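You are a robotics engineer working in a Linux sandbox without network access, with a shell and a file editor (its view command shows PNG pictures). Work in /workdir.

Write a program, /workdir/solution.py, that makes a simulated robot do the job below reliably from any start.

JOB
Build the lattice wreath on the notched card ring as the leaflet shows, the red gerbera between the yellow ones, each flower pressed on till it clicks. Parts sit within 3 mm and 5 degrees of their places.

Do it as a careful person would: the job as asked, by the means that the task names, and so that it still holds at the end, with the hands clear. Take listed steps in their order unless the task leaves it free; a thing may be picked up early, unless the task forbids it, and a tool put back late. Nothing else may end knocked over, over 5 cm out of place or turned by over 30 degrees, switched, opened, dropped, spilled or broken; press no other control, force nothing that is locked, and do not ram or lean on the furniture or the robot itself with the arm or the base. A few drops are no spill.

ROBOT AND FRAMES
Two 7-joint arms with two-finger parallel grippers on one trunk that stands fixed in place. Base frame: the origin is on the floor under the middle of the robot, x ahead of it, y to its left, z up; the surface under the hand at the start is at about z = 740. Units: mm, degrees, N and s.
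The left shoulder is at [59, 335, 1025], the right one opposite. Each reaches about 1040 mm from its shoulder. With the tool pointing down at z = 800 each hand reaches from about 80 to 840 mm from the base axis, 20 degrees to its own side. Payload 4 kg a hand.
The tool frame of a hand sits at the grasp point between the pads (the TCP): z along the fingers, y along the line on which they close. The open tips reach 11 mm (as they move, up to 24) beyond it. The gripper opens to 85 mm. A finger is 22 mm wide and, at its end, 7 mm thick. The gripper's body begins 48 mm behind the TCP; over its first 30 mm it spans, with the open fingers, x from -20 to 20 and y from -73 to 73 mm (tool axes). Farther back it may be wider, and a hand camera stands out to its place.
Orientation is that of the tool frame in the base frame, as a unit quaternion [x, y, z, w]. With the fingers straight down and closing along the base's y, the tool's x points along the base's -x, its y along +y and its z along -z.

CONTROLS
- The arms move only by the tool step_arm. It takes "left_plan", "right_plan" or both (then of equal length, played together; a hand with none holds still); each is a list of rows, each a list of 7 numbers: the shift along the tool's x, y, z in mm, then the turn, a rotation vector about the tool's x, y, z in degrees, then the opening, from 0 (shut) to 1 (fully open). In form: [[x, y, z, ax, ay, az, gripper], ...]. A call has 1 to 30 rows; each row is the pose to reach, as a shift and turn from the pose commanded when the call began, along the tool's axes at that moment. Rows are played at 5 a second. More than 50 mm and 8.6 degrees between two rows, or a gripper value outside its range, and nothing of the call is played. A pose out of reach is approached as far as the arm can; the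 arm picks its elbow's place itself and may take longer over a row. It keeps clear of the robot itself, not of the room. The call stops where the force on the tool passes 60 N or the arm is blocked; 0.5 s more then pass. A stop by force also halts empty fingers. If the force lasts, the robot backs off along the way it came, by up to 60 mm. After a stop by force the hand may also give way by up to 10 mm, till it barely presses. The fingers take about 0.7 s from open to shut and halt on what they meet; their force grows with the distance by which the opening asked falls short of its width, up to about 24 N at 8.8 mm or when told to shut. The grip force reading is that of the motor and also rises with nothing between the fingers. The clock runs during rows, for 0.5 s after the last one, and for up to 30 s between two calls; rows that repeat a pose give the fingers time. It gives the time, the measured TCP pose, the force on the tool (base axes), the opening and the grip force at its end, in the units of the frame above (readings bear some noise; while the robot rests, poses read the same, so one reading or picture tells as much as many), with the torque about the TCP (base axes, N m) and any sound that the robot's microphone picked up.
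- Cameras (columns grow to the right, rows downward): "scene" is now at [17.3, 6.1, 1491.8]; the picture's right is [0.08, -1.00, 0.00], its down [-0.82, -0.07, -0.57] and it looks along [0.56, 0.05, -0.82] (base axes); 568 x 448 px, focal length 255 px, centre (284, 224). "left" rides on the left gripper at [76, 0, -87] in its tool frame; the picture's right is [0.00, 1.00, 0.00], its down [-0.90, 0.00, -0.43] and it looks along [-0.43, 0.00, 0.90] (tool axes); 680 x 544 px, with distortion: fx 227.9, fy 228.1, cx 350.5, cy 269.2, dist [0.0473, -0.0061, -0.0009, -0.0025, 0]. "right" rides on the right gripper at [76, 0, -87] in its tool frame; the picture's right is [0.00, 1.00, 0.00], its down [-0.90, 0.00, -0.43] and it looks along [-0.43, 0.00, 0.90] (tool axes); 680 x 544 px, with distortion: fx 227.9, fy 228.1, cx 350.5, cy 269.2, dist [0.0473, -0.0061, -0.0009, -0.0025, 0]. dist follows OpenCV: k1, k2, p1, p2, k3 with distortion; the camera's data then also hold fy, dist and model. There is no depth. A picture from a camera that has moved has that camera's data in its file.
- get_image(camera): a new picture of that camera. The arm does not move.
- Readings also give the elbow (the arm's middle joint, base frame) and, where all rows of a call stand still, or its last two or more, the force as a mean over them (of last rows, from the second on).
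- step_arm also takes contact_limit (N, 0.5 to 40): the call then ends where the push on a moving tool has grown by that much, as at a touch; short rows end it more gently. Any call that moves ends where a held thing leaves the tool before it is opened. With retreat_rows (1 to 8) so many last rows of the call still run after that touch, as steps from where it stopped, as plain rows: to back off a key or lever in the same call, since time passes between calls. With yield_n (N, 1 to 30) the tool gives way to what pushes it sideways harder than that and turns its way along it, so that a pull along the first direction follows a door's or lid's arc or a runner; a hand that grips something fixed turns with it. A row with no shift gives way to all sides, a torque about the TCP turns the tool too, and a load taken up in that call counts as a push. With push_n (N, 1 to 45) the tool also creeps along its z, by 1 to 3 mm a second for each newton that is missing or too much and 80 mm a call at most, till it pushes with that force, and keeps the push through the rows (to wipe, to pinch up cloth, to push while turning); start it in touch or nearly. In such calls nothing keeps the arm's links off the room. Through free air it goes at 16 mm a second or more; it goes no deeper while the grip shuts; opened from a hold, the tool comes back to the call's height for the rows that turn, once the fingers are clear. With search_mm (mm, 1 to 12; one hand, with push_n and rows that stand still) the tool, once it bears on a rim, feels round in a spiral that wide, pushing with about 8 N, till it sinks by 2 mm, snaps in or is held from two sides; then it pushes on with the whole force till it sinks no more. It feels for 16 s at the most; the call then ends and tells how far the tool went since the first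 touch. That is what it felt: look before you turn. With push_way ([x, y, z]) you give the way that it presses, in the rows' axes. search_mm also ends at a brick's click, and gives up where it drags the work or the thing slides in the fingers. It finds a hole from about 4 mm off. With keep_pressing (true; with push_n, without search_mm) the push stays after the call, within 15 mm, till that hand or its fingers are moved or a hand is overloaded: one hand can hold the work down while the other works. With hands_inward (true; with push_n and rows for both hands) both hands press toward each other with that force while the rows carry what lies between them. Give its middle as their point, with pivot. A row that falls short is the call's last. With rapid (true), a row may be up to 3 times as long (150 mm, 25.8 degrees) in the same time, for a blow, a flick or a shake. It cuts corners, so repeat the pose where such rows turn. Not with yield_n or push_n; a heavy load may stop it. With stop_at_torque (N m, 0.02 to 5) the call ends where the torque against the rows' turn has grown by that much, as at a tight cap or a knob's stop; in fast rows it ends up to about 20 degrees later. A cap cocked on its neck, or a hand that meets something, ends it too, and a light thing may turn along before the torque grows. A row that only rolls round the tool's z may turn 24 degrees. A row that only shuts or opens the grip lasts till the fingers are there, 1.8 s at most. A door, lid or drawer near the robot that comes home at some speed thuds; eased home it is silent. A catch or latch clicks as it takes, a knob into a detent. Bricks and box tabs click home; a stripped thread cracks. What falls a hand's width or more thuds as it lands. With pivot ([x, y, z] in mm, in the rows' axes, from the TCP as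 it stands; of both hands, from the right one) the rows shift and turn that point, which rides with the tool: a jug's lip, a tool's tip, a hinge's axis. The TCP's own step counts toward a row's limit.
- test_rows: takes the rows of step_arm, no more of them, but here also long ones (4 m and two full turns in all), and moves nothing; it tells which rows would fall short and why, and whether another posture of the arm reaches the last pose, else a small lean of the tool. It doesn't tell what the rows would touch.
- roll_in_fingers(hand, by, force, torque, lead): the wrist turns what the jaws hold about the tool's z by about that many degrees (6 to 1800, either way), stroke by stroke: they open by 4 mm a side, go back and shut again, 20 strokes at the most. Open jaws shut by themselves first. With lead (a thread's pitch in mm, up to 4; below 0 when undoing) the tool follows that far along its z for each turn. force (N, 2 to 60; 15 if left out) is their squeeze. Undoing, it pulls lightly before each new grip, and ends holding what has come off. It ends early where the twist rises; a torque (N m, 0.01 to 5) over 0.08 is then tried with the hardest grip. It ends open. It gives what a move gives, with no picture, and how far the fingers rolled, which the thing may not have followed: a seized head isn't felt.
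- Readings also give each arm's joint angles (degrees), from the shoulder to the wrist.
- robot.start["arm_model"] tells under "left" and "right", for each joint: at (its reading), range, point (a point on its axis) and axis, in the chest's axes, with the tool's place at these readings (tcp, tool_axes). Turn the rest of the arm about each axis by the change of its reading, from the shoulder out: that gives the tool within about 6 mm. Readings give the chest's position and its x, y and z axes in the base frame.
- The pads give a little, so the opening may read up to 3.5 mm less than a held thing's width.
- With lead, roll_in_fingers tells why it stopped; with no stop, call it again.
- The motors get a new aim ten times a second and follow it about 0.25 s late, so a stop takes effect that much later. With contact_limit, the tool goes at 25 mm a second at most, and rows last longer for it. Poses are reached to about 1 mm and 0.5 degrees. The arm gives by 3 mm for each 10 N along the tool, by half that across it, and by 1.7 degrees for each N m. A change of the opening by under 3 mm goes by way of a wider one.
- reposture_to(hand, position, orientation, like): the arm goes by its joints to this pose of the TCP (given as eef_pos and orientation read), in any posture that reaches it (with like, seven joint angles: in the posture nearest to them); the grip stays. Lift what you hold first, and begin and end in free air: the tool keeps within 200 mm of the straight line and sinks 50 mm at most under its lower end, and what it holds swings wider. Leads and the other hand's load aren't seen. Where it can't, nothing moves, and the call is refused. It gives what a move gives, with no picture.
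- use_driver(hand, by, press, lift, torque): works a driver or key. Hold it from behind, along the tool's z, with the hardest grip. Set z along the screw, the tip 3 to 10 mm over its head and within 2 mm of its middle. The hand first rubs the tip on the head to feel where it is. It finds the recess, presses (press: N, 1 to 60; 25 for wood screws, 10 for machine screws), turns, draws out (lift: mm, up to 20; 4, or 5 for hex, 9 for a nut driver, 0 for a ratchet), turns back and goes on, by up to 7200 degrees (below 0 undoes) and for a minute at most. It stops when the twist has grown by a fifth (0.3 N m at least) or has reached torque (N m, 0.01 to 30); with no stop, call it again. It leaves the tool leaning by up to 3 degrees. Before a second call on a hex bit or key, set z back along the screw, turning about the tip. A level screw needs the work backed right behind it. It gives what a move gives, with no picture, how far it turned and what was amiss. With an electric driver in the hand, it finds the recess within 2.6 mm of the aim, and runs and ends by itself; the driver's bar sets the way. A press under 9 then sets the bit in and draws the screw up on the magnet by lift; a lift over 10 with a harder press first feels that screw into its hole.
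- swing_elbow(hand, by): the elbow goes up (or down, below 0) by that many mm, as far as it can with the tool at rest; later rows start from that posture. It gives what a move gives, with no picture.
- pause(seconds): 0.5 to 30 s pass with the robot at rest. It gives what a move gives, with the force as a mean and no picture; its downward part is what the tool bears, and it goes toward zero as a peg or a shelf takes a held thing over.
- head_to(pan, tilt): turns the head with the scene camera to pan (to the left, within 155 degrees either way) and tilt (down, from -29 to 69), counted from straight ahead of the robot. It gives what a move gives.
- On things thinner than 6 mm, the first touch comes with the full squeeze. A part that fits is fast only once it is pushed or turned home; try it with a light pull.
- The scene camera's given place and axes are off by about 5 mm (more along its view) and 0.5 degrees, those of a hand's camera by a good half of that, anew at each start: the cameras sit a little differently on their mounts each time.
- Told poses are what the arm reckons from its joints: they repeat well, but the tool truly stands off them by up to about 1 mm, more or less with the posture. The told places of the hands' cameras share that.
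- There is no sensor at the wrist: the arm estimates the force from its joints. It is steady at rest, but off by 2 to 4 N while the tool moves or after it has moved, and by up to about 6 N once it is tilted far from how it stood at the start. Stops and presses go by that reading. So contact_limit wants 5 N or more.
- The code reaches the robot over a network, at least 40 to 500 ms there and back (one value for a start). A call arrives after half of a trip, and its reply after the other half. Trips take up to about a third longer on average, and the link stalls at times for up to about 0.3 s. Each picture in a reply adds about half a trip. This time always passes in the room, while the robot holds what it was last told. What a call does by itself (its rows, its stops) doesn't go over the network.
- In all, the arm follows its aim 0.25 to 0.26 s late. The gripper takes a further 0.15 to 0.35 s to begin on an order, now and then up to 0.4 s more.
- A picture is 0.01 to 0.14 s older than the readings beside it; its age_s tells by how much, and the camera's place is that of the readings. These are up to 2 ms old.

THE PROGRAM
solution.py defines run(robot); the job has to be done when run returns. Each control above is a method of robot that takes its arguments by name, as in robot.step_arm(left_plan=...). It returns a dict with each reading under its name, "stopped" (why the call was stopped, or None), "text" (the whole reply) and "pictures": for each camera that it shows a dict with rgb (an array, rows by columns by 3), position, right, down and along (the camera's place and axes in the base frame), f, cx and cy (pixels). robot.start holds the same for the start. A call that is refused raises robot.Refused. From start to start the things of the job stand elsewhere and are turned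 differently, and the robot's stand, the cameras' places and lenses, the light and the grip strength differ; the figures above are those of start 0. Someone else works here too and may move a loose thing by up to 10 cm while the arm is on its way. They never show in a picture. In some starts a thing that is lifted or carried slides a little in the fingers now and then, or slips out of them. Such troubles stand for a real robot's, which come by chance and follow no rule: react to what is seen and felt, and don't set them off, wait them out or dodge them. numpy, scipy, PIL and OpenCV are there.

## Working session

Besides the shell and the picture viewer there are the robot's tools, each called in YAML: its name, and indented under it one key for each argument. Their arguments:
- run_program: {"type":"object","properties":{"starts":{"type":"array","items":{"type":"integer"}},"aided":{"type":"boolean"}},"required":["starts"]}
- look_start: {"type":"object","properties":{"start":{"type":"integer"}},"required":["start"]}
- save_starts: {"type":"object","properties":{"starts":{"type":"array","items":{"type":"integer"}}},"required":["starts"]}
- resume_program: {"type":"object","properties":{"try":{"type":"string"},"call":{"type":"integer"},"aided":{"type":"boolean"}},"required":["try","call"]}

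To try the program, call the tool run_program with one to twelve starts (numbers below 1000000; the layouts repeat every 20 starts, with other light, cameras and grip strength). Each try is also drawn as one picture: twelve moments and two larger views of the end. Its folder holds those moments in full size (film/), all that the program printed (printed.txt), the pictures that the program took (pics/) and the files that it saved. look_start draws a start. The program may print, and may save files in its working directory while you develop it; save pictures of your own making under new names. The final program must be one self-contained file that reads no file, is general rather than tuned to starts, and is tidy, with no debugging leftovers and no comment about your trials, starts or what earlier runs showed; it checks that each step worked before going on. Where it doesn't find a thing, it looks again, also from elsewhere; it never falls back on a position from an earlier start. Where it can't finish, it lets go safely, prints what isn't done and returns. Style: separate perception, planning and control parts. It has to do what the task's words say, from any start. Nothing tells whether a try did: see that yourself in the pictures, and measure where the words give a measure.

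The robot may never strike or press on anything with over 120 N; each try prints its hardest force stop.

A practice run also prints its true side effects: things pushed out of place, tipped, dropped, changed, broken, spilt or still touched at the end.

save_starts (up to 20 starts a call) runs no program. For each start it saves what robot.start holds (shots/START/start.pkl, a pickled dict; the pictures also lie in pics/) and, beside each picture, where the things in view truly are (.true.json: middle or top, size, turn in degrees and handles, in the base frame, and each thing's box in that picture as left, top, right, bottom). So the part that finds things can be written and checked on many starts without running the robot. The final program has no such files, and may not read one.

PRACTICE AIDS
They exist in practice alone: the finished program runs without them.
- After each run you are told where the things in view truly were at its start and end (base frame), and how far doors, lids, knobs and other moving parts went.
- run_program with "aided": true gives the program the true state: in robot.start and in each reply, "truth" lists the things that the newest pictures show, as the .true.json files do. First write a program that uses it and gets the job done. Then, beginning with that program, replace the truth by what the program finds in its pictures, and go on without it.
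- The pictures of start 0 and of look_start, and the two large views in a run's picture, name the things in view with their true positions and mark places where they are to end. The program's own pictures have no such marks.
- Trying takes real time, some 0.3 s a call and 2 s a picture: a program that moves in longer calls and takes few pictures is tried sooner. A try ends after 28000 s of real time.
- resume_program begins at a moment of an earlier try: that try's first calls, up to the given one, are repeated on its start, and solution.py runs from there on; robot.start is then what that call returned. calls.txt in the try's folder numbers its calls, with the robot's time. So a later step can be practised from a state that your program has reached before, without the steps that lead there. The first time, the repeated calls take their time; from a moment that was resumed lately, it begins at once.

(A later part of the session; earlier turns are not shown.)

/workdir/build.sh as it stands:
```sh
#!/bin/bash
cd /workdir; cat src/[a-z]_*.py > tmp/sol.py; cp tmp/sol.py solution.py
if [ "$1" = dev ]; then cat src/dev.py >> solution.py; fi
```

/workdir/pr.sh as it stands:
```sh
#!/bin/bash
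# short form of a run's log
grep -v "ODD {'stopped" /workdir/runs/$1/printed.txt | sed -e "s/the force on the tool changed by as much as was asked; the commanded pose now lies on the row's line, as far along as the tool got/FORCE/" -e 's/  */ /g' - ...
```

```bash
cd /workdir && cat src/g_job.py
```

```text
# ======================================================================================
# The job
# ======================================================================================

TRIES = 8
FINDERS = {"stick": find_sticks, "fern": find_ferns, "flower": find_flowers}
MEASURERS = {"stick": measure_stick, "fern": measure_fern, "flower": measure_flower}


class Job:
    def __init__(self, robot):
        self.robot = robot
        self.arms = {hand: Arm(robot, hand) for hand in SIDE}
        self.ring = None
        self.filled = []            # the slots that have their stick
        self.plait_on = False
        self.ferns, self.flowers = [], []       # the pegs that have theirs
        self.loose = []             # parts that were seen lying about
        self.tried = []             # those that the present step has gone for
        self.astray = None          # about where a part was lost sight of

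    # ----- the steps, in the leaflet's order -------------------------------------------

    def build(self):
        for hand in SIDE:
            self.attempt(f"the set-up of the {hand} hand", self.set_up, hand)
        for slot in SLOTS:
            self.attempt(f"a {slot.kind} stick", self.lay_stick, slot)
        self.attempt("the plait", self.lay_plait)
        while len(self.ferns) < len(FERN_TURNS):
            self.attempt("a fern", self.add_fern)
        for peg, colour in FLOWER_COLOURS.items():
            self.attempt(f"a {colour} flower", self.add_flower, peg)

    def attempt(self, what, step, *arguments):
        self.tried, self.astray = [], None
        for _ in range(TRIES):
            try:
                return step(*arguments)
            except (Setback, self.robot.Refused) as trouble:
                print(f"Trouble with {what}: {trouble}")
                if isinstance(trouble, Dropped):
                    self.astray = trouble.place
                self.empty_hands()
        raise Unfinished(f"{what} failed {TRIES} times")

    def missing(self):
        counts = {"sticks": len(SLOTS) - len(self.filled), "plait": 1 - self.plait_on,
                  "ferns": len(FERN_TURNS) - len(self.ferns),
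                  "flowers": len(FLOWER_COLOURS) - len(self.flowers)}
        return ", ".join(f"{count} {name}" for name, count in counts.items() if count)

    # ----- hands -----------------------------------------------------------------------

    def rest(self, hand):
        arm, pose = self.arms[hand], rest_pose(hand)
        if np.linalg.norm(arm.aim.origin - pose.origin) > 20:
            arm.travel(pose)

    def use(self, hand):
        """This hand's arm, with the other one out of the way."""
        for other in SIDE:
            if other != hand:
                self.rest(other)
        return self.arms[hand]

    def empty_hands(self):
        """Puts what a hand still holds back where it was taken from."""
        for arm in self.arms.values():
            if arm.held:
                try:
                    self.put_down(arm, arm.grasp.pose)
                except (Setback, self.robot.Refused) as trouble:
                    print(f"Trouble putting it back: {trouble}")

    @staticmethod
    def put_down(arm, pose):
        arm.travel(pose.moved(UP * 30))
        arm.feel(pose.moved(UP * 0.5))
        arm.release()

    # ----- finding things --------------------------------------------------------------

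    def overviews(self, near):
        """Views from high over the table, beginning at the given place."""
        places = [p for p in SURVEY_PLACES if level_distance(p, near[:2]) > 60]
        places.sort(key=lambda place: level_distance(place, near[:2]))
        for place in [near] + places:
            arm = self.use(nearer_hand(place))
            arm.travel(survey_pose(arm.hand, place), FULL_OPENING)
            view = arm.look()
            if self.ring:
                for finder in FINDERS.values():
                    self.remember(part for part in finder(view) if not self.is_built_in(part, view))
            yield view

    def find_hoop(self, rough):
        """The middle of the plait, which is rough, or of the smooth card ring."""
        def views():
            for hand in SIDE:
                self.rest(hand)
            self.robot.head_to(pan=10, tilt=55)
            yield View(self.robot.get_image(camera="scene")["pictures"]["scene"])
            yield from self.overviews(np.array(SURVEY_PLACES[2]))

        for view in views():
            for middle, roughness in find_hoops(view):
                if (roughness > 0.028) == rough:
                    return middle
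        raise Setback("it is nowhere to be seen")

    def remember(self, parts):
        for part in parts:
            twins = [other for other in self.loose if part.is_at(other)]
            if part.kind != "stick" or all(other.kind == "stick" for other in twins):
                self.loose = [other for other in self.loose if other not in twins] + [part]

    def is_built_in(self, part, view):
        """Whether a part that seems to lie on the table is one of the wreath's."""
        if part.family == "stick":
            built = [self.ring @ slot.frame for slot in self.filled]
        elif part.family == "fern":
            built = [self.ring @ fern_seat(peg) for peg in self.ferns]
        else:
            built = [self.ring @ flower_seat(peg) for peg in self.flowers]
        height = part.place[2] - TABLE
        return any(part.is_at(Part(part.kind, Frame(seen_at(view, frame.origin, height), frame.axes),
                                   200)) for frame in built)

    def candidates(self, kind):
        """The loose parts of a kind; looks for them if none is known or one went astray."""
        def known(kinds):
            return [part for part in self.loose
                    if part.kind in kinds and sum(map(part.is_at, self.tried)) < 4]

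        if self.astray is None and known([kind]):
            return known([kind])
        usual = {"stick": 0, "fern": 2, "flower": 3}[family_of(kind)]
        near, self.astray = SURVEY_PLACES[usual] if self.astray is None else self.astray, None
        for _ in self.overviews(np.array(near)):
            if known([kind, family_of(kind)]):
                return known([kind, family_of(kind)])
        self.tried = []
        raise Setback("none is to be seen")

    def choose(self, kind, cost):
        """The arm and the part for which the job is easiest."""
        def total(choice):
            hand, part = choice
            return (plan_grasp(hand, part).cost + cost(hand, part) + 40 * (part.kind != kind)
                    + 25 * sum(map(part.is_at, self.tried)))

        hand, part = min(((hand, part) for part in self.candidates(kind) for hand in SIDE), key=total)
        return self.use(hand), part

    def inspect(self, arm, guess):
        """Measures a part from close by. Gives it and the two views."""
        self.loose = [part for part in self.loose if not part.is_at(guess)]
        self.tried.append(guess)
        self.astray = guess.place
        yaw = yaw_and_lean(plan_grasp(arm.hand, guess).pose)[0]
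        side, over = inspection_poses(arm.hand, guess, yaw)
        arm.travel(side, FULL_OPENING)
        aside = arm.look()
        arm.move(over)
        above = arm.look()
        part = MEASURERS[guess.family](above, aside, guess)
        if not part:
            raise Setback("it isn't where it was seen")
        return part, above, aside

    def watch_ring(self, arm):
        """Takes a picture, and the ring's place from it."""
        view = arm.look()
        fit = locate_ring(view, self.ring, self.filled, covered=len(self.filled) == len(SLOTS))
        if not fit:
            raise Setback("the ring isn't where it was")
        self.ring = Frame.level(at_height(fit[0](UP * 15), 0), fit[0].yaw)
        return view

    # ----- step 1: the ring ------------------------------------------------------------

    def set_up(self, hand):
        """Finds the ring, feels the table in it, and learns how the hand's camera sits."""
        guess, self.ring = self.ring or Frame.level(self.find_hoop(rough=False), 0), None
        arm = self.use(hand)
        arm.travel(calibration_poses(hand, guess.origin)[0], FULL_OPENING)
        fit = locate_ring(arm.look(), guess, slack=30, search=True)
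        if not fit:
            raise Setback("the ring doesn't show from close by")
        arm.touch_table(fit[0].origin)
        views = []
        for pose in calibration_poses(hand, fit[0].origin):
            arm.travel(pose, FULL_OPENING, height=85)
            views.append(arm.look())
        result = calibrate_mount(views, guess)
        if not result:
            raise Setback("the views of the ring don't agree")
        arm.mount, ring = result
        for view in views:
            view.camera = view.mounted(arm.mount)
        self.ring = turn_to_pegs(views, ring)

    # ----- steps 2 and 3: the lattice --------------------------------------------------

    def fetch_stick(self, kind):
        """Picks up a stick of this kind, first taking off any fern that lies on it."""
        def cost(hand, stick):
            return 20 * (hand == "left") + 0.5 * level_distance(stick.place, self.ring.origin)

        for _ in range(TRIES):
            arm, guess = self.choose(kind, cost)
            stick, above, aside = self.inspect(arm, guess)
            covered = covered_points(above, stick)
            ferns = [fern for view in (above, aside) if len(covered) > 2
                     for fern in find_ferns(view) if segment_distance(covered, *fern.ends).min() < 22]
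            if stick.kind == kind and not ferns:
                arm.pick(stick, plan_grasp(arm.hand, stick, above, arm.yaw))
                return arm
            self.remember([stick])
            if ferns:
                self.set_aside(ferns[0])
            self.astray = None
        raise Setback("none lies free")

    def measure_held_stick(self, arm, seat):
        """Holds the stick back over its seat, so that its end shows against the table."""
        half = STICK_LENGTH[arm.held.kind] / 2
        waiting = arm.carrying_to((self.ring @ seat).moved(UP * 62))
        eye, end = waiting(CAMERA_PLACE), (waiting @ arm.held.frame)([half, 0, 0])
        behind = eye + (end - eye) * (eye[2] - TABLE - LAYER_HEIGHT[0]) / (eye[2] - end[2])
        along = (self.ring @ seat).axes[:, 0]
        arm.travel(waiting.moved(along * (1.5 * NOTCH_PITCH - (behind - self.ring.origin) @ along)),
                   height=90)
        view = self.watch_ring(arm)
        reach = held_stick_end(view, Part(arm.held.kind, view.tool @ arm.held.frame))
        if reach is None:
            raise Setback("its end doesn't show")
        arm.held.frame = arm.held.frame @ Frame.level([reach - half, 0, 0], 0)

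    def lay_stick(self, slot):
        arm = self.fetch_stick(slot.kind)
        seat = slot.frame @ easiest_spin(arm.hand, self.ring @ slot.frame, arm.held.frame,
                                         (0, 180), arm.aim)
        for _ in range(3):
            self.measure_held_stick(arm, seat)
            seated = arm.carrying_to(self.ring @ seat)
            arm.move(seated.moved(UP * 58), seated.moved(UP * 22), step=30.0)
            if arm.feel(seated.moved(UP * 1.2)) < 4:
                break
        else:
            raise Setback("it doesn't go into its notches")
        self.astray = self.ring.origin
        arm.release()
        sides = [(self.ring @ seat)([15, way * 115, 0]) for way in (-1, 1)]
        eye = min(sides, key=lambda p: level_distance(p, self.ring.origin)
                  + 0.1 * level_distance(p, shoulder(arm.hand)))
        arm.travel(look_pose(arm.hand, eye, 110, arm.yaw), 0.0, height=90)
        if not stick_is_seated(self.watch_ring(arm), self.ring, slot):
            raise Setback("it doesn't lie in its notches")
        self.filled.append(slot)

    # ----- step 4: the plait -----------------------------------------------------------

    def fetch_plait(self):
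        middle = self.find_hoop(rough=True)
        arm = self.use(nearer_hand(middle))
        arm.travel(survey_pose(arm.hand, middle), FULL_OPENING)
        overview = arm.look()
        plait = find_plait(overview, middle)
        if not plait:
            raise Setback("its eyelets don't show")
        grasp = plan_plait_grasp(arm.hand, plait, self.ring, overview)
        yaw = yaw_and_lean(grasp.pose)[0]
        eye = (plait.origin + grasp.pose.origin) / 2 - heading(yaw) * 20
        arm.travel(look_pose(arm.hand, eye, 130, yaw))
        closer = arm.look()
        found = [find_eyelets(view, plait, 8) for view in (overview, closer)]
        sightings = [(local, view.camera.origin, point)
                     for view, eyelets in zip((overview, closer), found) for local, point in eyelets]
        plait, miss = fit_plait(sightings, plait, plait.origin, [0.01, 0.01, 0.3, 1, 1, 0.01])
        if len(found[1]) < 2 or miss > 2.5:
            raise Setback("it isn't where it was seen")
        arm.pick(Part("plait", plait), plan_plait_grasp(arm.hand, plait, self.ring, overview))
        return arm

    def eyelet_sightings(self, arm, plait, reach):
        """The eyelets in a new picture, in the axes of the ring as that picture shows it."""
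        view = self.watch_ring(arm)
        to_ring = self.ring.inverse()
        return [(local, to_ring(view.camera.origin), to_ring(point))
                for local, point in find_eyelets(view, plait, reach)], view

    def lay_plait(self):
        arm = self.fetch_plait()
        observer = next(other for other in self.arms.values() if other is not arm)
        seat = Frame.level(UP * RING_HEIGHT, 0)

        def tool_at(height):
            return arm.carrying_to(self.ring.moved(UP * height))

        observer.travel(observer_pose(observer.hand, self.ring, tool_at(0)), FULL_OPENING)
        self.watch_ring(observer)
        arm.travel(tool_at(PEG_HEIGHT + 16), height=100)
        for _ in range(6):
            far, _ = self.eyelet_sightings(observer, arm.aim @ arm.held.frame, 12)
            near, view = self.eyelet_sightings(arm, arm.aim @ arm.held.frame, 12)
            if len(far) < 2:
                raise Setback("its eyelets don't show over the ring")
            tool = self.ring.inverse() @ view.tool
            plait, _ = fit_plait(far + near, tool @ arm.held.frame, tool([0, 0, 18]),
                                 [0.1, 0.1, 0.5, 0.3, 0.3, 0.05])
            arm.held.frame = tool.inverse() @ plait
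            if level_distance(plait(PEGS), PEGS).max() < 1.0 and plait.tilt < 0.8:
                break
            arm.move(tool_at(PEG_HEIGHT + 12), tool_at(PEG_HEIGHT + 7), step=5.0)
        if arm.feel(tool_at(RING_HEIGHT + 1.5)) > 4:
            raise Setback("it doesn't go onto the pegs")
        arm.release()
        if len(self.eyelet_sightings(observer, self.ring @ seat, 2)[0]) < 2:
            raise Setback("it doesn't lie on the ring")
        self.plait_on = True

    # ----- steps 5 and 6: ferns and flowers --------------------------------------------

    def push_onto_peg(self, arm, seat, depth, force):
        """Lowers the held fern or flower over its peg, to this depth under its seat."""
        def tool_at(lift, aside=0.0):
            pose = arm.carrying_to(self.ring @ seat.moved(UP * lift))
            return pose.moved(pose.axes[:, 0] * aside)

        to_top = PEG_HEIGHT - seat.origin[2]
        arm.travel(tool_at(to_top + 18))
        arm.heard, height_felt = "", False
        for aside in (0.0, 0.0, 2.5, -2.5):
            view = self.watch_ring(arm)
            frame = measure_held(view, Part(arm.held.kind, view.tool @ arm.held.frame), height_felt)
            if not frame:
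                raise Setback("it doesn't show between the fingers")
            arm.held.frame = view.tool.inverse() @ frame
            arm.move(tool_at(to_top + 13, aside), tool_at(to_top + 7, aside), step=7.0)
            short = arm.feel(tool_at(-depth, aside), force) - depth
            if arm.clicked or short < 4:
                return
            if abs(short - to_top) < 7:     # it stands on the peg, which tells how low it hangs
                arm.held.frame = arm.held.frame @ Frame.level(UP * (to_top - short), 0)
                height_felt = True
            arm.move(arm.aim.moved(UP * (to_top + 15 - min(short, to_top))), step=8.0)
        raise Setback("it doesn't go onto its peg")

    def set_aside(self, guess):
        """Moves a fern to a bare spot near the ring, turned so that it is easy to grip."""
        hand = min(SIDE, key=lambda hand: plan_grasp(hand, guess).cost)
        spots = (free_place(view, [hand], guess.place, self.ring)
                 for view in self.overviews(guess.place))
        spot = next((spot for spot in spots if spot is not None), None)
        if spot is None:
            raise Setback("there is no room to put a fern down")
        arm = self.use(hand)
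        fern, above, _ = self.inspect(arm, guess)
        arm.pick(fern, plan_grasp(hand, fern, above))
        back = Frame.level([-45, 0, 0], 0)
        place = Frame.level(spot + UP, 0)
        place = place @ easiest_spin(hand, place, arm.held.frame @ back.inverse(), (-90, 90),
                                     arm.aim) @ back
        self.put_down(arm, arm.carrying_to(place))
        self.remember([Part("fern", place)])

    def add_fern(self):
        def seat_cost(hand, peg):
            return plan_grasp(hand, Part("fern", self.ring @ fern_seat(peg).moved(UP * 20))).cost

        def easiest_peg(hand):
            return min(set(FERN_TURNS) - set(self.ferns), key=lambda peg: seat_cost(hand, peg))

        arm, guess = self.choose("fern", lambda hand, _: 0.5 * seat_cost(hand, easiest_peg(hand)))
        peg = easiest_peg(arm.hand)
        fern, above, _ = self.inspect(arm, guess)
        grasp = plan_grasp(arm.hand, fern, above)
        if grasp.pose.axes[:, 0] @ fern.frame.axes[:, 0] < 0:
            return self.set_aside(fern)
        arm.pick(fern, grasp)
        self.push_onto_peg(arm, fern_seat(peg), -1.0, Arm.TOUCH_FORCE)
        self.astray = arm.aim.origin
        arm.release()
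        self.straighten_fern(arm, peg)
        self.ferns.append(peg)

    def straighten_fern(self, arm, peg):
        """Checks that the leaf points its way, and turns the fern on its peg if it doesn't."""
        for _ in range(3):
            over = (self.ring @ fern_seat(peg))([45, 0, 0])
            arm.travel(look_pose(arm.hand, over, 110, arm.yaw), FULL_OPENING)
            view = self.watch_ring(arm)
            seat = self.ring @ fern_seat(peg)
            frame, match = fit_leaf([view], seat, False)
            if match < 0.15:
                break
            if abs(wrap(frame.yaw - seat.yaw)) < 2.5:
                return
            fern = Part("fern", frame.moved(UP * 2))
            arm.grip(fern, plan_grasp(arm.hand, fern))
            arm.feel(arm.carrying_to(seat.moved(UP * 3)))
            arm.release()
        raise Setback("it doesn't lie as it should")

    def add_flower(self, peg):
        colour = FLOWER_COLOURS[peg]
        seated = Part(colour, self.ring @ flower_seat(peg))
        arm, guess = self.choose(colour, lambda hand, _: 0.5 * plan_grasp(hand, seated).cost)
        flower, above, _ = self.inspect(arm, guess)
        arm.pick(flower, plan_grasp(arm.hand, flower, above, arm.yaw))
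        seat = flower_seat(peg) @ easiest_spin(arm.hand, seated.frame, arm.held.frame,
                                               np.arange(-60, 61, 15), arm.aim)
        self.push_onto_peg(arm, seat, 6.0, 12.0)
        if not arm.clicked:
            arm.feel(arm.aim.moved(-UP * 8), 15.0)
        if not arm.clicked:
            raise Setback("it didn't click")
        self.flowers.append(peg)
        arm.release()


def run(robot):
    job = Job(robot)
    try:
        job.build()
        print("The wreath is built.")
    except Unfinished as reason:
        print(f"Stopped, as {reason}. Not in place: {job.missing()}.")
    for hand in SIDE:
        job.rest(hand)
```

```bash
cd /workdir && cat src/c_ring.py src/d_parts.py | head -420
```

```text
# ======================================================================================
# Perception: the ring, the lattice in it, and the hand cameras' seats
# ======================================================================================

@dataclass
class Edges:
    """Model points, each with a line in the picture on which it was found."""
    points: np.ndarray
    pixels: np.ndarray
    normals: np.ndarray
    glare: np.ndarray               # one where a bright face may look too large
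    expected: int

    def __add__(self, other):
        arrays = ("points", "pixels", "normals", "glare")
        return Edges(*(np.concatenate([getattr(self, a), getattr(other, a)]) for a in arrays),
                     self.expected + other.expected)

    def misses(self, view, frame, spread, camera=None):
        offsets = view.project(frame(self.points), camera) - self.pixels
        return (offsets * self.normals).sum(axis=1) + spread * self.glare


def find_hoops(view):
    """Middles of the ring-sized hoops in view, as (point, roughness of the surface)."""
    grid = view.footprint(RING_HEIGHT - 4, 0.33)
    warm, bare, clear = view.sample(grid.points, view.warm, view.bare, view.clear)
    solid = ramp(warm, 0.04, 0.11)

    def share(image, inner, outer):
        kernel = band(inner, outer, grid.scale)
        return correlate(image, kernel) / np.maximum(correlate(clear, kernel), 0.4)

    score = (share(solid, RING_INNER + 3, RING_OUTER - 3) - 1
             + 0.5 * share(bare, 75, RING_INNER - 8)
             + 0.5 * share(bare, RING_OUTER + 5, RING_OUTER + 20))
    circles = heading(np.arange(0, 360.0)) * np.arange(123, 138.0, 2)[:, None, None]
    hoops = []
    for cell in grid.peaks(score, 0.42, 100):
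        bright, seen = view.sample(grid.points[cell] + circles, view.bright, view.clear)
        grain = np.abs(np.log((bright + 8) / (np.roll(bright, 2, axis=1) + 8)))
        hoops.append((at_height(grid.points[cell], 0), float(np.percentile(grain[seen > 0.5], 40))))
    return hoops


def ring_outline(filled):
    """Points on the edges of the ring's top face, with normals that lead off the face."""
    points, normals = [], []
    outward = heading(np.arange(1, 360, 2.0))
    for radius, sign in ((RING_OUTER, 1), (RING_INNER, -1)):
        to_notch = np.abs(np.abs(outward[:, :2, None]) * radius - NOTCH_PITCH * np.arange(3))
        whole = to_notch.min(axis=(1, 2)) > 6.5
        points += list(outward[whole] * radius)
        normals += list(outward[whole] * sign)
    for slot in SLOTS:
        if slot in filled:
            continue
        frame, end = slot.frame, STICK_LENGTH[slot.kind] / 2 + NOTCH_PLAY
        for way in (-1, 1):
            for side in (-1, 1):
                for along in np.arange(slot.free_span + 6, end - 2, 2.5):
                    points.append(frame([way * along, side * NOTCH_WIDTH / 2, 0]))
                    normals.append(-side * frame.axes[:, 1])
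                points.append(frame([way * end, side, 0]))
                normals.append(-way * frame.axes[:, 0])
    return np.array(points) * [1, 1, 0] + UP * RING_HEIGHT, np.array(normals)


def picture_normals(view, points, normals):
    """Pixels of points on level lines, and the lines' normals in the picture."""
    pixels = view.project(points)
    along = unit(view.project(points + np.cross(normals, UP)) - pixels)
    across = view.project(points + normals) - pixels
    return pixels, unit(across - along * (across * along).sum(axis=1, keepdims=True))


def match_outline(view, ring, filled, reach):
    """Looks for the top face's edges within so many pixels of where they should be."""
    points, normals = ring_outline(filled)
    pixels, across = picture_normals(view, ring(points), normals @ ring.axes.T)
    steps = np.arange(-reach - 1, reach + 1.01, 0.5)
    lines = pixels[:, None] + across[:, None] * steps[:, None]
    values = view.read(view.bright, lines)
    seen = view.read(view.clear, lines).min(axis=1) > 0.99
    index, drop = row_peaks(values[:, :-3] - values[:, 3:])
    pixels = pixels + across * (steps[0] + 0.5 * (index + 1.5))[:, None]
    found = seen & (drop > 6)
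    return Edges(points[found], pixels[found], across[found], np.ones(found.sum()), seen.sum())


def stick_middles(view, points, along, reach):
    """Looks sideways from each point for a stick: its middle, if found, and if in sight."""
    across = unit(np.cross(along, points - view.camera.origin))
    steps = np.arange(-reach - 5.5, reach + 5.51, 0.5)
    straw, clear = view.sample(points[:, None] + across[:, None] * steps[:, None],
                               view.straw, view.clear)
    rise = straw[:, 6:] - straw[:, :-6]
    up, down = np.maximum(rise[:, :-14], 0), np.maximum(-rise[:, 14:], 0)
    index, contrast = row_peaks(2 * up * down / (up + down + 1e-6))
    middles = points + across * (steps[0] + 0.5 * (index + 10))[:, None]
    seen = clear.min(axis=1) > 0.99
    return middles, seen & (contrast > max(0.15, 0.55 * np.percentile(contrast * seen, 94))), seen


def match_lattice(view, ring, filled, reach):
    """Looks for the laid sticks within so many mm of where they should be."""
    rows = [(slot.frame, np.arange(8 - slot.free_span, slot.free_span - 8, 5)) for slot in filled]
    points = np.concatenate([f.origin + np.outer(x, f.axes[:, 0]) for f, x in rows])
    along = np.concatenate([np.tile(f.axes[:, 0], (len(x), 1)) for f, x in rows]) @ ring.axes.T
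    middles, found, seen = stick_middles(view, ring(points), along, reach)
    pixels, across = picture_normals(view, middles, np.cross(UP, along))
    return Edges(points[found], pixels[found], across[found], np.zeros(found.sum()), seen.sum())


def fit_ring(view, ring, filled=(), covered=False, slack=1.0):
    """Refines the ring's frame on its edges and its sticks; None if they aren't there.

    Slack is how far, in mm, the camera's own place may be off.
    """
    change = np.zeros(7)
    stiffness = np.array([0.01, 0.01, 3 / slack, 20 / slack, 20 / slack, 0.05, 3])
    for reach in (6, 3, 2):
        frame = ring.moved(change[:3], change[3:6])
        edges = match_lattice(view, frame, filled, reach) if filled else None
        if not covered:
            outline = match_outline(view, frame, filled, reach)
            edges = edges + outline if edges else outline
        if len(edges.points) < 40:
            return None

        def misses(x):
            return edges.misses(view, ring.moved(x[:3], x[3:6]), x[6])

        change = least_squares(lambda x: np.r_[misses(x), x * stiffness], change,
                               loss="soft_l1", f_scale=0.3, max_nfev=25).x
    if (np.abs(misses(change)) < 0.8).sum() < max(35, 0.42 * edges.expected):
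        return None
    return ring.moved(change[:3], change[3:6]), edges


def best_ring_yaw(view, middle, near, filled):
    """The turn, within 45 degrees of near, at which the notches or the sticks show."""
    def evidence(yaw):
        ring, total = Frame.level(middle, yaw), 0.0
        for slot in filled or SLOTS:
            if filled:
                along, lift, image = np.arange(-80.0, 81, 8), 0.0, view.straw
            else:
                along = np.outer([-1, 1], slot.free_span + np.arange(4, 16, 2)).ravel()
                lift, image = RING_HEIGHT - LAYER_HEIGHT[slot.layer], -view.bright
            local = [[[x, y, lift] for x in along] for y in (-10, 0, 10)]
            values, clear = view.sample((ring @ slot.frame)(local), image, view.clear)
            total += ((values[1] - values[::2].max(axis=0)) * clear.min(axis=0)).sum()
        return total
    return max(near + np.arange(-45, 45, 1.5), key=evidence)


def locate_ring(view, guess, filled=(), covered=False, slack=1.0, search=False):
    """The ring's frame and edges in this view, looked for afresh if it has moved."""
    fit = None if search else fit_ring(view, guess, filled, covered, slack)
    if fit and level_distance(fit[0].origin, guess.origin) < 3:
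        return fit
    for middle, _ in find_hoops(view):
        if level_distance(middle, guess.origin) < 150:
            yaw = best_ring_yaw(view, middle, guess.yaw, filled)
            return fit_ring(view, Frame.level(middle, yaw), filled, covered, slack) or fit
    return fit


def turn_to_pegs(views, ring):
    """The notches repeat every quarter turn; the pegs tell which quarter is meant."""
    def evidence(frame):
        total = 0.0
        for view in views:
            for foot in frame(PEGS):
                shaft = foot + np.outer(np.arange(PEG_HEIGHT - 12, PEG_HEIGHT, 2), UP)
                across = unit(np.cross(UP, foot - view.camera.origin))
                lines = shaft + across * np.array([-5, 0, 5])[:, None, None]
                warm, clear = view.sample(lines, view.warm, view.clear)
                total += (np.maximum(warm[1] - warm[::2].max(axis=0), 0) * clear.min(axis=0)).sum()
        return total
    return max((Frame.level(ring.origin, ring.yaw + 90 * k) for k in range(4)), key=evidence)


def calibrate_mount(views, guess):
    """How a hand's camera sits, from views of the empty ring: (mount, ring) or None."""
    fits = [(view, locate_ring(view, guess, slack=30, search=True)) for view in views]
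    fits = [(view, *fit) for view, fit in fits if fit]
    if len(fits) < max(4, len(views) - 1):
        return None
    first = Frame.level(at_height(fits[0][1].origin, 0), fits[0][1].yaw)
    arm_stiffness = np.array([1.2, 1.2, 1.2, 6, 6, 6, 1])

    def ring_of(x):
        return first.moved([x[6], x[7], 0], UP * x[8])

    def residuals(x):
        own = x[9:].reshape(-1, 7)
        parts = [x[:6] * [0.15, 0.15, 0.15, 1.5, 1.5, 1.5], (own * arm_stiffness).ravel()]
        for (view, _, edges), error in zip(fits, own):
            camera = view.mounted(x[:6]).moved(error[:3], error[3:6])
            misses = edges.misses(view, ring_of(x), error[6], camera)
            parts.append(misses / (1 + (misses / 0.4) ** 2) ** 0.25)
        return np.concatenate(parts)

    x = least_squares(residuals, np.zeros(9 + 7 * len(fits)), method="lm", ftol=1e-5).x
    if np.abs(x[9:].reshape(-1, 7)[:, :3]).max() > 2.0:
        return None
    return x[:6], ring_of(x)


def stick_is_seated(view, ring, slot):
    """Seen from the side, a stick that rides on a notch's rim is off its line."""
    frame = ring @ slot.frame
    along = np.arange(10 - slot.free_span, slot.free_span - 10, 3)
    points = frame.origin + np.outer(along, frame.axes[:, 0])
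    middles, found, seen = stick_middles(view, points, frame.axes[:, 0], 4)
    if found.sum() < max(12, 0.4 * seen.sum()):
        return False
    across = unit(np.cross(frame.axes[:, 0], frame.origin - view.camera.origin))
    line, _ = robust_line(along[found], (middles - points)[found] @ across)
    half = STICK_LENGTH[slot.kind] / 2
    return bool(np.abs(np.polyval(line, [-half, half])).max() < 2.0)


def robust_line(x, y, tolerance=0.8):
    """The straight line that most of the points lie on, and which of them do."""
    i, j = np.triu_indices(len(x), max(1, len(x) // 4))
    slope = (y[j] - y[i]) / (x[j] - x[i])
    misses = np.abs(y - y[i, None] - slope[:, None] * (x - x[i, None]))
    on_line = misses[np.minimum(misses, tolerance).sum(axis=1).argmin()] < tolerance
    return np.polyfit(x[on_line], y[on_line], 1), on_line


# ======================================================================================
# Perception: sticks
# ======================================================================================

def ridge_lines(view):
    """Rough straight runs of stick-wide, straw-coloured ridge, as pairs of end points."""
    grid = view.footprint(10, 0.8)
    straw = blur(view.sample(grid.points, view.straw), 1.8)
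    xx, yy, xy = (cv2.Sobel(straw, -1, *order) / 4 for order in ((0, 2), (2, 0), (1, 1)))
    spread = np.hypot((xx - yy) / 2, xy)
    strength = spread - (xx + yy) / 2 - np.abs(spread + (xx + yy) / 2)
    slope = np.hypot(*np.gradient(straw))
    crest = (strength > 0.012) & (slope < 0.9 * strength) & (straw > 0.15)
    points = grid.points[crest]
    directions = np.degrees(np.arctan2(2 * xy, xx - yy))[crest] / 2
    angles = (directions.round().astype(int)[:, None] + np.arange(-6, 7)) % 180
    offsets = ((points - grid.frame.origin)[:, None] * heading(angles + 90.0)).sum(axis=2)
    votes = angles * 1000 + (offsets / 3 + 500).astype(int)
    unused, lines = np.ones(len(points), bool), []
    while unused.any() and len(lines) < 30:
        counts = np.bincount(votes[unused].ravel())
        if counts.max() < 45:
            break
        voters = members = unused & (votes == counts.argmax()).any(axis=1)
        for _ in range(3):
            middle = points[members].mean(axis=0)
            along = np.linalg.svd(points[members] - middle, full_matrices=False)[2][0]
            members = voters | (unused & (np.abs((points - middle) @ np.cross(UP, along)) < 3)
                                & (np.abs(wrap(directions - angle_of(along), 180)) < 15))
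        unused = unused & ~members
        stations = np.sort((points[members] - middle) @ along)
        runs = np.split(stations, np.flatnonzero(np.diff(stations) > 6) + 1)
        stations = np.concatenate([run for run in runs if np.ptp(run) > 10] or [stations[:1]])
        for run in np.split(stations, np.flatnonzero(np.diff(stations) > 100) + 1):
            if np.ptp(run) > 70:
                lines.append((middle + along * run[0], middle + along * run[-1]))
    return lines


@dataclass
class Trace:
    """A stick as one view shows it; its height is only assumed."""
    ends: np.ndarray
    whole: bool                     # neither end is out of sight
    yellowness: float               # over one for a stick, about a half for the rack


def end_overhang(view, end, along):
    """By how much a stick's round end seems to stand out when it is seen at a slant."""
    ray = unit(end - view.camera.origin)
    return 0.93 * STICK_RADIUS * abs(ray @ along) / np.linalg.norm(np.cross(ray, along))


def trace_stick(view, a, b, reach=4.0):
    """Follows the stick that lies about from a to b, to its ends."""
    middle, along, half = (a + b) / 2, unit(b - a), np.linalg.norm(b - a) / 2
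    stations = np.arange(-half - 30, half + 30, 2.5)
    for span in (reach, 2.5):
        points = middle + np.outer(stations, along)
        middles, found, _ = stick_middles(view, points, along, span)
        if found.sum() < 12:
            return None
        across = unit(np.cross(along, middle - view.camera.origin))
        (slope, shift), on_line = robust_line(stations[found], (middles - points)[found] @ across)
        middle, along = middle + across * shift, unit(along + across * slope)
    strip = Grid(Frame(middle, np.column_stack([along, across, UP])), half + 170, 7.5, 2)
    straw, *others = view.sample(strip.points, view.straw, view.warm, view.rich, view.leafy,
                                 view.clear)
    core, warm, rich, leafy, clear = (values[:, np.abs(strip.y) <= 2].mean(axis=1)
                                      for values in (straw, *others))
    contrast = core - straw[:, np.abs(strip.y) >= 6].min(axis=1)
    sure = np.searchsorted(strip.x, stations[found][on_line])
    solid = core > np.median(core[sure] - 0.5 * contrast[sure])
    hidden = ndimage.binary_dilation((clear < 0.99) | (leafy > 0.3), iterations=8)
    runs, _ = ndimage.label(solid | hidden | (warm > np.median(warm[sure])))
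    run = np.flatnonzero(solid & (contrast > 0.4 * np.median(contrast[sure]))
                         & (runs == np.bincount(runs[sure]).argmax()))
    if len(run) < 80:
        return None
    ends = [end + way * along * end_overhang(view, end, along)
            for end, way in zip(middle + np.outer(strip.x[run[[0, -1]]], along), (1, -1))]
    whole = all(clear[max(0, i - 6):i + 7].min() > 0.99 for i in run[[0, -1]])
    return Trace(np.array(ends), whole, float(rich[run].mean() / max(warm[run].mean(), 0.01)))


def find_sticks(view):
    sticks = []
    for a, b in ridge_lines(view):
        trace = trace_stick(view, a, b)
        if not trace or trace.yellowness < 0.9:
            continue
        stick = stick_between(*(seen_at(view, end, 10) for end in trace.ends), trace.whole)
        around = view.sample(Grid(stick.frame, stick.length / 2, 25, 0.5).points, view.bare)
        if stick.length > 120 and around.mean() > 0.15 and not any(map(stick.is_at, sticks)):
            sticks.append(stick)
    return sticks


def measure_stick(above, aside, guess):
    """A stick's pose, from a view from over it and one from the side."""
    trace = trace_stick(above, *guess.ends, reach=11)
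    if not trace or trace.yellowness < 0.75:
        return None
    best_score, best = 0.0, None
    shares = np.linspace(0, 1, 80)[:, None]
    heights = np.arange(2.0, 40, 1.5)
    low, high = (np.array([seen_at(above, end, h) for h in heights]) for end in trace.ends)
    across = unit(np.cross(UP, high[0] - low[0])) * 6
    for start in low:
        lines = start + shares * (high - start)[:, None]
        on, left, right = (aside.sample(lines + k * across, aside.straw) for k in (0, 1, -1))
        scores = (np.maximum(on - np.maximum(left, right), 0) ** 2).mean(axis=1)
        if scores.max() > best_score:
            best_score, best = scores.max(), (start, high[scores.argmax()])
    second = best and trace_stick(aside, *best, reach=3)
    if not second:
        return None
    normal = np.cross(*(second.ends - aside.camera.origin))
    rays = trace.ends - above.camera.origin
    depths = (aside.camera.origin - above.camera.origin) @ normal / (rays @ normal)
    stick = stick_between(*(above.camera.origin + rays * depths[:, None]), trace.whole)
    return stick if stick.length > 120 and stick.ends[:, 2].min() > TABLE - 3 else None


def covered_points(view, stick):
    """The points of a stick at which something lies on it."""
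    strip = Grid(stick.frame, stick.length / 2 + 8, 1.5, 1)
    straw, leafy, clear = (values.mean(axis=1) for values in
                           view.sample(strip.points, view.straw, view.leafy, view.clear))
    inside = np.abs(strip.x) < stick.length / 2 - 3
    missing = (straw < 0.4 * np.median(straw)) & (clear > 0.99)
    cut_short = stick.length < STICK_LENGTH.get(stick.kind, np.inf) - 4
    return strip.points[missing & (inside | (cut_short & (leafy > 0.5))), 1]


def held_stick_end(view, stick):
    """How far from the stick's assumed middle its end under the camera is, or None.

    The end has to show against the table.
    """
    along = stick.frame.axes[:, 0]
    across = unit(np.cross(along, stick.place - view.camera.origin))
    strip = Grid(Frame(stick.place + along * 110, np.column_stack([along, across, UP])), 60, 7, 4)
    straw, clear = view.sample(strip.points, view.straw, view.clear)
    profile = (straw[:, np.abs(strip.y) <= 2].mean(axis=1)
               - straw[:, np.abs(strip.y) >= 5.5].mean(axis=1))
    seen = clear.min(axis=1) > 0.99
    level = np.percentile(profile * seen, 85)
    end = np.cumsum(seen * ((profile > 0.45 * level) - 0.45)).argmax()
    if level < 0.15 or not 20 < end < len(profile) - 20 or not seen[end + 8]:
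        return None
    window = profile[end - 16:end + 17]
    index, _ = row_peaks((window[:-5] - window[5:])[None])
    reach = 110 + strip.x[end] + (index[0] - 13.5) / strip.scale
    return float(reach - end_overhang(view, stick.place + along * reach, along))


# ======================================================================================
# Perception: ferns
# ======================================================================================

def fern_outline_distance(x, y):
    """About how far outside a fern's outline a point of its own plane lies."""
    half_width = np.interp(x, LEAF_STATIONS, LEAF_HALF_WIDTHS)
    beyond = np.maximum(np.maximum(LEAF_STATIONS[0] - x, x - LEAF_STATIONS[-1]), 0)
    return np.minimum(np.abs(y) - half_width + beyond, np.hypot(x, y) - COLLAR_RADIUS - 1)


def find_ferns(view):
    grid = view.footprint(5, 0.4)
    leafy, warm, rich, bare, clear = view.sample(
        grid.points, blur(view.leafy, 1), view.warm, view.rich, view.bare, view.clear)
    collar_green = correlate(leafy * np.clip(rich - 1.2 * warm, 0, 1), band(0, 8, grid.scale))
    x, y = np.mgrid[-44:45, -44:45] / grid.scale
    distance = [fern_outline_distance(x * c + y * s, y * c - x * s)
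                for c, s, _ in heading(np.arange(0, 360, 6.0))]
    scores = np.array([correlate(leafy, (d < 0) / (d < 0).sum()
                                 - (np.abs(d - 5) < 4) / (np.abs(d - 5) < 4).sum())
                       for d in distance])
    on_table = correlate(bare, band(0, 45, grid.scale)) > 0.2 * clear
    score = (scores.max(axis=0) + 0.6 * collar_green) * (scores.max(axis=0) > 0.25) * on_table
    ferns = []
    for i, j in grid.peaks(score, 0.62, 8):
        fern = Part("fern", Frame.level(at_height(grid.points[i, j], 0),
                                        6.0 * scores[:, i, j].argmax()))
        if all(level_distance(fern.ends.mean(axis=0), other.ends.mean(axis=0)) > 30
```

```bash
cd /workdir && cat src/c_ring.py src/d_parts.py | tail -n +421; ./build.sh dev; ls runs
```

```text
               and segment_distance(fern.place, *other.ends) > 15 for other in ferns):
            ferns.append(fern)
    return ferns


def rim_strength(image, radius, scale, extent):
    """For each cell: how much the image rises outward across a circle around it."""
    return correlate(image, band(radius, radius + 1.5, scale, extent)
                     - band(radius - 1.5, radius, scale, extent))


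def find_collar(view, top, reach):
    """The middle of a collar's top face, near this frame and in its plane, and a score."""
    grid = Grid(top, reach + 11, reach + 11, 3)
    warm, rich, green, clear = view.sample(grid.points, view.warm, view.rich,
                                           view.relative[..., 1].copy(), view.clear)
    collar_green = np.clip(rich - 1.5 * warm, 0, 1) * ramp(warm, 0.05, -0.02)
    face = correlate(collar_green, band(0, COLLAR_RADIUS, 3))
    rim = rim_strength(collar_green, COLLAR_RADIUS, 3, 10)
    hole = np.clip(rim_strength(green, HOLE_RADIUS, 3, 10), 0, 1)
    score = np.sqrt(np.maximum(face + rim, 0) * hole) * clear
    near = np.hypot(grid.x[:, None], grid.y) < reach + 1
    return grid.peak(score * near)


def fit_leaf(views, fern, free_pitch):
    """Turns a fern about its collar till its leaf matches the views; (frame, score)."""
    x, y = np.meshgrid(np.arange(14.0, 108), np.arange(-26.0, 27), indexing="ij")
    distance = fern_outline_distance(x, y)
    inside, outside = (distance < 0) & (distance > -7), (distance > 0) & (distance < 7)
    weights = inside / inside.sum() - outside / outside.sum()
    points = np.stack([x, y, np.full_like(x, LEAF_HEIGHT - COLLAR_HEIGHT)], axis=-1)
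    top = Frame(fern(UP * COLLAR_HEIGHT), fern.axes)

    def posed(angles):
        return top @ Frame(np.zeros(3), turn(UP * angles[0]) @ turn([0, angles[1], 0]))

    def score(angles):
        return np.mean([(view.sample(posed(angles)(points), view.leafy) * weights).sum()
                        for view in views])

    pitches = np.arange(-24, 25, 6.0) if free_pitch else [0.0]
    yaw, pitch = max(((a, b) for a in np.arange(-24, 25, 3.0) for b in pitches), key=score)
    if free_pitch:
        yaw, pitch = max(((yaw + a, pitch + b) for a in (-2, -1, 0, 1, 2)
                          for b in np.arange(-4.5, 5, 1.5)), key=score)
    best = max(((yaw + a, pitch) for a in np.arange(-2, 2.1, 0.25)), key=score)
    return posed(best) @ Frame.level(-UP * COLLAR_HEIGHT, 0), float(score(best))


def measure_fern(above, aside, guess):
    """A fern's pose, from a view from over it and one from the side."""
    top = Frame.level(at_height(guess.place, COLLAR_HEIGHT), guess.frame.yaw)
    first, score = find_collar(above, top, 12)
    if score < 0.15:
        return None
    second, score = find_collar(aside, Frame.level(seen_at(above, first, 22), 0), 16)
    top, miss = triangulate([above, aside], [first, second])
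    if score < 0.12 or miss > 1.5 or top[2] < TABLE + 4:
        return None
    top = resting_point(above, top, COLLAR_HEIGHT)
    level = Frame.level(top - UP * COLLAR_HEIGHT, guess.frame.yaw)
    frame, score = fit_leaf([above, aside], level, True)
    return Part("fern", frame) if score > 0.2 else None


# ======================================================================================
# Perception: flowers
# ======================================================================================

def petal_map(view, colour):
    """Near one on petals of this colour."""
    if colour == "red":
        return ramp(view.warm - np.maximum(view.rich, 0), 0.45, 0.7)
    if colour == "yellow":
        red, green = view.smooth[..., 0], view.smooth[..., 1]
        return ramp(view.rich - 0.8 * view.warm, 0.06, 0.2) * ramp(red - green, -12, -4)
    return ramp(-view.rich, 0.04, 0.11) * ramp(view.relative[..., 2], 0.05, 0.2)


def find_flowers(view):
    grid = view.footprint(PETAL_HEIGHT, 0.6)
    bare, heart = view.sample(grid.points, view.bare, petal_map(view, "yellow"))
    flowers = []
    for colour, radius in FLOWER_RADIUS.items():
        petals = view.sample(grid.points, petal_map(view, colour))
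        around = band(radius + 3, radius + 12, grid.scale)
        score = correlate(petals, band(10, radius - 3, grid.scale)) - correlate(petals, around)
        score *= correlate(bare, around) > 0.15
        if colour == "white":
            score *= correlate(heart, band(0, 8, grid.scale)) > 0.3
        flowers += [Part(colour, Frame.level(at_height(grid.points[cell], 0), 0))
                    for cell in grid.peaks(score, 0.5, 30)]
    return flowers


def flower_middle(view, colour, petals_frame, reach):
    """The middle of a flower's ring of petals, near this frame and in its plane."""
    radius = FLOWER_RADIUS[colour]
    grid = Grid(petals_frame, reach + radius + 6, reach + radius + 6, 2)
    petals, clear = view.sample(grid.points, petal_map(view, colour), view.clear)
    rim = band(radius - 8, radius - 2, 2, radius + 4) - band(radius - 2, radius + 4, 2)
    near = np.hypot(grid.x[:, None], grid.y) < reach + 1
    return grid.peak(correlate(petals * clear, rim) * near)


def measure_flower(above, aside, guess):
    """A flower's pose, from a view from over it and one from the side."""
    petals = Frame.level(at_height(guess.place, PETAL_HEIGHT), 0)
    (first, score), (second, other) = (flower_middle(view, guess.kind, petals, 18)
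                                       for view in (above, aside))
    middle, miss = triangulate([above, aside], [first, second])
    if min(score, other) < 0.35 or miss > 2:
        return None
    middle = resting_point(above, middle, PETAL_HEIGHT)
    return Part(guess.kind, Frame.level(middle - UP * PETAL_HEIGHT, 0))


def measure_held(view, part, height_felt):
    """The frame of the fern or flower between this camera's fingers, or None."""
    height = COLLAR_HEIGHT if part.kind == "fern" else PETAL_HEIGHT
    top = Frame(part.frame(UP * height), part.frame.axes)
    middle, score = (find_collar(view, top, 10) if part.kind == "fern"
                     else flower_middle(view, part.kind, top, 12))
    if not height_felt:
        ray = unit(middle - view.camera.origin)
        middle = middle + ray * ((top.origin - middle) @ ray)
    frame = part.frame.moved(middle - top.origin)
    if part.kind != "fern":
        return frame if score > 0.25 else None
    frame, match = fit_leaf([view], frame, False)
    return frame if score > 0.1 and match > 0.15 else None


# ======================================================================================
# Perception: the plait
# ======================================================================================

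def eyelet_score(view, grid):
    """High at the middle of a smooth washer with a sharp hole and a sharp rim."""
    colours = view.sample(grid.points, view.relative)
    slopes = [np.gradient(blur(image, 0.5 * grid.scale), 1 / grid.scale)
              for image in (colours[..., 1], 2 * (colours[..., 1] - colours[..., 2]))]
    xx, yy, xy = (sum(s[a] * s[b] for s in slopes) for a, b in ((0, 0), (1, 1), (0, 1)))
    damping = xx + yy + 0.06 ** 2
    rims = band(2.8, 4.2, grid.scale, 9) + band(7.3, 8.7, grid.scale, 9)
    half = len(rims) // 2
    x, y = np.mgrid[-half:half + 1, -half:half + 1]
    twice = 2 * np.arctan2(y, x)
    roundness = (correlate((xx - yy) / damping, rims * np.cos(twice))
                 + correlate(2 * xy / damping, rims * np.sin(twice))) / 2
    return roundness * (view.sample(grid.points, view.clear) > 0.99)


def find_eyelets(view, plait, reach):
    """The eyelets that show near where they should be, as (place in the plait, point)."""
    found = []
    for local in PEGS + UP * EYELET_HEIGHT:
        grid = Grid(Frame(plait(local), plait.axes), reach + 11, reach + 11, 2)
        near = np.hypot(grid.x[:, None], grid.y) < reach + 1
        point, score = grid.peak(eyelet_score(view, grid) * near)
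        if score > 0.42:
            found.append((local, point))
    return found


def find_plait(view, near):
    """The plait's rough frame, from its hoop and the pattern of its eyelets."""
    for middle, roughness in find_hoops(view):
        if roughness < 0.028 or level_distance(middle, near) > 150:
            continue
        grid = Grid(Frame.level(at_height(middle, EYELET_HEIGHT), 0), 155, 155, 1.5)
        score = ndimage.maximum_filter(eyelet_score(view, grid), 15)
        yaws = np.arange(0, 360, 1.0)
        cells = (heading(yaws[:, None] + PEG_ANGLES) * PEG_CIRCLE - grid.x[0]) * grid.scale
        cells = cells.round().astype(int)
        support = np.maximum(score[cells[..., 0], cells[..., 1]] - 0.3, 0).sum(axis=1)
        support = ndimage.uniform_filter1d(support, 3, mode="wrap")
        plait = Frame.level(middle, yaws[support.argmax()])
        if len(find_eyelets(view, plait, 9)) >= 3:
            return plait
    return None


def fit_plait(sightings, plait, pivot, stiffness):
    """Moves the plait's frame till its eyelets lie on the sight lines.

    A sighting is (place in the plait, the camera's place, a point on the sight line).
    The stiffness holds back each of three shifts and three turns about the pivot.
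    Gives the frame and the largest miss.
    """
    local, eyes, points = (np.array(column) for column in zip(*sightings))
    rays = unit(points - eyes)
    handle = Frame(pivot, np.eye(3))

    def posed(x):
        return handle.moved(x[:3], x[3:]) @ handle.inverse() @ plait

    def misses(x):
        return np.cross(posed(x)(local) - eyes, rays)

    x = least_squares(lambda x: np.r_[misses(x).ravel(), x * stiffness], np.zeros(6)).x
    return posed(x), float(np.linalg.norm(misses(x), axis=1).max())


002_start1
003_start0
004_start0
005_start0
006_start0
007_start0
008_start0
009_start0
009_start19
```

```bash
cd /workdir/tmp && cat tl.py t4.py; ../pr.sh 009_start0 | grep -i -E "yellow" | head -40
```

```text
import pickle,json,time,glob,os,sys
from sol import *
import sol
from cam import load,save,loadpic
np.set_printoptions(suppress=True,precision=2,linewidth=200)
def start(s):
    d=pickle.load(open(f'../shots/{s}/start.pkl','rb'));T={}
    for c in ['scene','left','right']:
        for t in json.load(open(f'../shots/{s}/pics/000_{c}.true.json'))['things']: T[(t['name'],tuple(t['centre']))]=t
    return {c:View(p,opening=None if c=='scene' else 85) for c,p in d['pictures'].items()},list(T.values())
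def named(T,n): return [t for t in T if n in t['name']]
def tile(I,n):
    I=[np.dstack([i]*3) if i.ndim==2 else i for i in I];I=[(np.clip(i,0,1)*255).astype(np.uint8) if i.dtype!=np.uint8 else i for i in I]
    I+=[I[0]*0]*(-len(I)%n);return np.vstack([np.hstack(I[i:i+n]) for i in range(0,len(I),n)])
def looks(run):
    """list of dicts with 'view' (lazy) for a run folder"""
    d=glob.glob(f'../runs/{run}*')[0]
    L=pickle.load(open(d+'/log.pkl','rb'))
    F={h:sorted([f for f in glob.glob(d+f'/pics/*_{h}.png') if not f.split('/')[-1].startswith('000')],key=lambda f:int(f.split('/')[-1].split('_')[0])) for h in SIDE}
    k={h:0 for h in SIDE}
    for l in L:
        h=l['hand']
        j=k[h]
        while j<len(F[h]) and np.abs(np.array(json.load(open(F[h][j][:-4]+'.json'))['position'])-l['told']).max()>0.2: j+=1
        if j<len(F[h]): l['file']=F[h][j];k[h]=j+1
        else: l['file']=None
    return {l['n']:l for l in L}
def V(l): return View(loadpic(l['file']),l['mount'],l['he'],l['w'])
def G(l): k,f,n=l['guess'];return Part(k,Frame(*f),n)
def RG(l): return Frame(*l['ring'])
def draw(v,P,im=None,c=(255,0,0),s=1):
    im=cv2.resize(v.rgb,None,fx=s,fy=s,interpolation=cv2.INTER_CUBIC) if im is None else im
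    px=(v.project(np.array(P,float))+.5)*s-.5
    for p in px.reshape(-1,2): cv2.circle(im,tuple((p*16).round().astype(int)),24,c,-1,cv2.LINE_AA,4)
    return im
def tstick(t):
    L=STICK_LENGTH['long' if 'long' in t['name'] else 'short'];c=np.array(t['centre'],float);h=heading(float(t['yaw']));return c-h*L/2,c+h*L/2
from tl import *
for run in sys.argv[1:]:
  L=looks(run);ns=list(L)
  for a,b,c in zip(ns,ns[1:],ns[2:]):
    if L[a]['where'][-1]==L[b]['where'][-1]=='inspect' and (L[a]['guess'][1][0]==L[b]['guess'][1][0]).all() and G(L[a]).family!='stick':
        g=G(L[b]);p=MEASURERS[g.family](V(L[b]),V(L[a]),g)
        if not p: print(b,None,g.kind,g.place);continue
        s=''
        if L[c]['held']:
            v=V(L[c]);h=Frame(*L[c]['held'][1]);f=measure_held(v,Part(g.kind,v.tool@h),True);s=(h.origin,f and (v.tool.inverse()@f).origin)
        print(b,p.kind,p.place,s)
 #375 seen left yellow [391.11 368.63 735.87] yaw 0.0 tilt 0.0 L 0.0 
 #379 picked yellow in hand [ 0.02 0. 28.01] w 54.3 off aim [ 0.24 -0.27 0.23] yaw -75.0 tilt 0.0 tw 99 q7 121.4 
Trouble with a yellow flower: it didn't click
 #385 release yellow in hand [-5.75 0.11 28.01] w 54.3 off aim [ 0.39 -0.03 -0.33] yaw -74.9 tilt 0.2 tw 99 q7 125.6 
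 #393 seen left yellow [393.81 369.3 735.61] yaw 0.0 tilt 0.0 L 0.0 
 #397 picked yellow in hand [-0.44 -0. 27.87] w 54.7 off aim [0.16 0.16 0.18] yaw 0.1 tilt 0.1 tw 174 q7 63.5 
Trouble with a yellow flower: it didn't click
 #403 release yellow in hand [-10.69 -0.11 27.89] w 54.7 off aim [-0.31 -0.2 -0.08] yaw -0.3 tilt 0.3 tw 174 q7 68.4 
 #411 seen left yellow [392.25 371.04 736.17] yaw 0.0 tilt 0.0 L 0.0 
 #415 picked yellow in hand [-0.38 -0. 28.01] w 54.0 off aim [-0.28 -0.03 0.22] yaw -30.0 tilt 0.1 tw 144 q7 88.5 
Trouble with a yellow flower: it didn't click
 #421 release yellow in hand [-8.51 -0.07 28.02] w 54.0 off aim [ 0.25 0.16 -0.04] yaw -29.9 tilt 0.2 tw 144 q7 93.3 
 #429 seen left yellow [393.46 374.29 736.38] yaw 0.0 tilt 0.0 L 0.0 
 #433 picked yellow in hand [ 0.35 0. 28.11] w 54.7 off aim [ 0.12 -0.07 0.05] yaw -60.0 tilt 0.1 tw 113 q7 113.0 
Trouble with a yellow flower: it didn't click
 #439 release yellow in hand [-4.96 -0.02 28.12] w 54.7 off aim [-0.06 0.41 -0.24] yaw -59.9 tilt 0.3 tw 113 q7 118.2 
 #447 seen left yellow [396.49 375.61 736.09] yaw 0.0 tilt 0.0 L 0.0 
 #451 picked yellow in hand [ 0.42 0. 27.79] w 54.0 off aim [-0.07 -0.09 0.2 ] yaw -29.9 tilt 0.2 tw 143 q7 90.3 
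Trouble with a yellow flower: it didn't click
 #457 release yellow in hand [-7.85 0.04 27.81] w 54.0 off aim [-0.29 0.79 -0.45] yaw -30.3 tilt 0.1 tw 143 q7 94.7 
 #465 seen left yellow [397.53 377.41 736.55] yaw 0.0 tilt 0.0 L 0.0 
 #469 picked yellow in hand [-0.13 -0. 28.43] w 54.0 off aim [-0.03 -0.01 0.32] yaw -30.3 tilt 0.1 tw 143 q7 91.5 
Trouble with a yellow flower: it didn't click
 #475 release yellow in hand [-7.36 -0.19 28.43] w 54.0 off aim [-0.43 -0.11 -0.01] yaw -30.1 tilt 0.4 tw 143 q7 95.5 
 #483 seen left yellow [398.8 380.57 735.63] yaw 0.0 tilt 0.0 L 0.0 
 #487 picked yellow in hand [ 0.41 -0. 27.95] w 54.7 off aim [-0.24 -0.14 -0.07] yaw -0.2 tilt 0.1 tw 172 q7 67.7 
Trouble with a yellow flower: it didn't click
 #493 release yellow in hand [-9.84 0.25 27.99] w 54.7 off aim [-0.5 0.23 -0.09] yaw -0.1 tilt 0.3 tw 172 q7 71.4 
Stopped, as a yellow flower failed 7 times. Not in place: 5 flowers.
```

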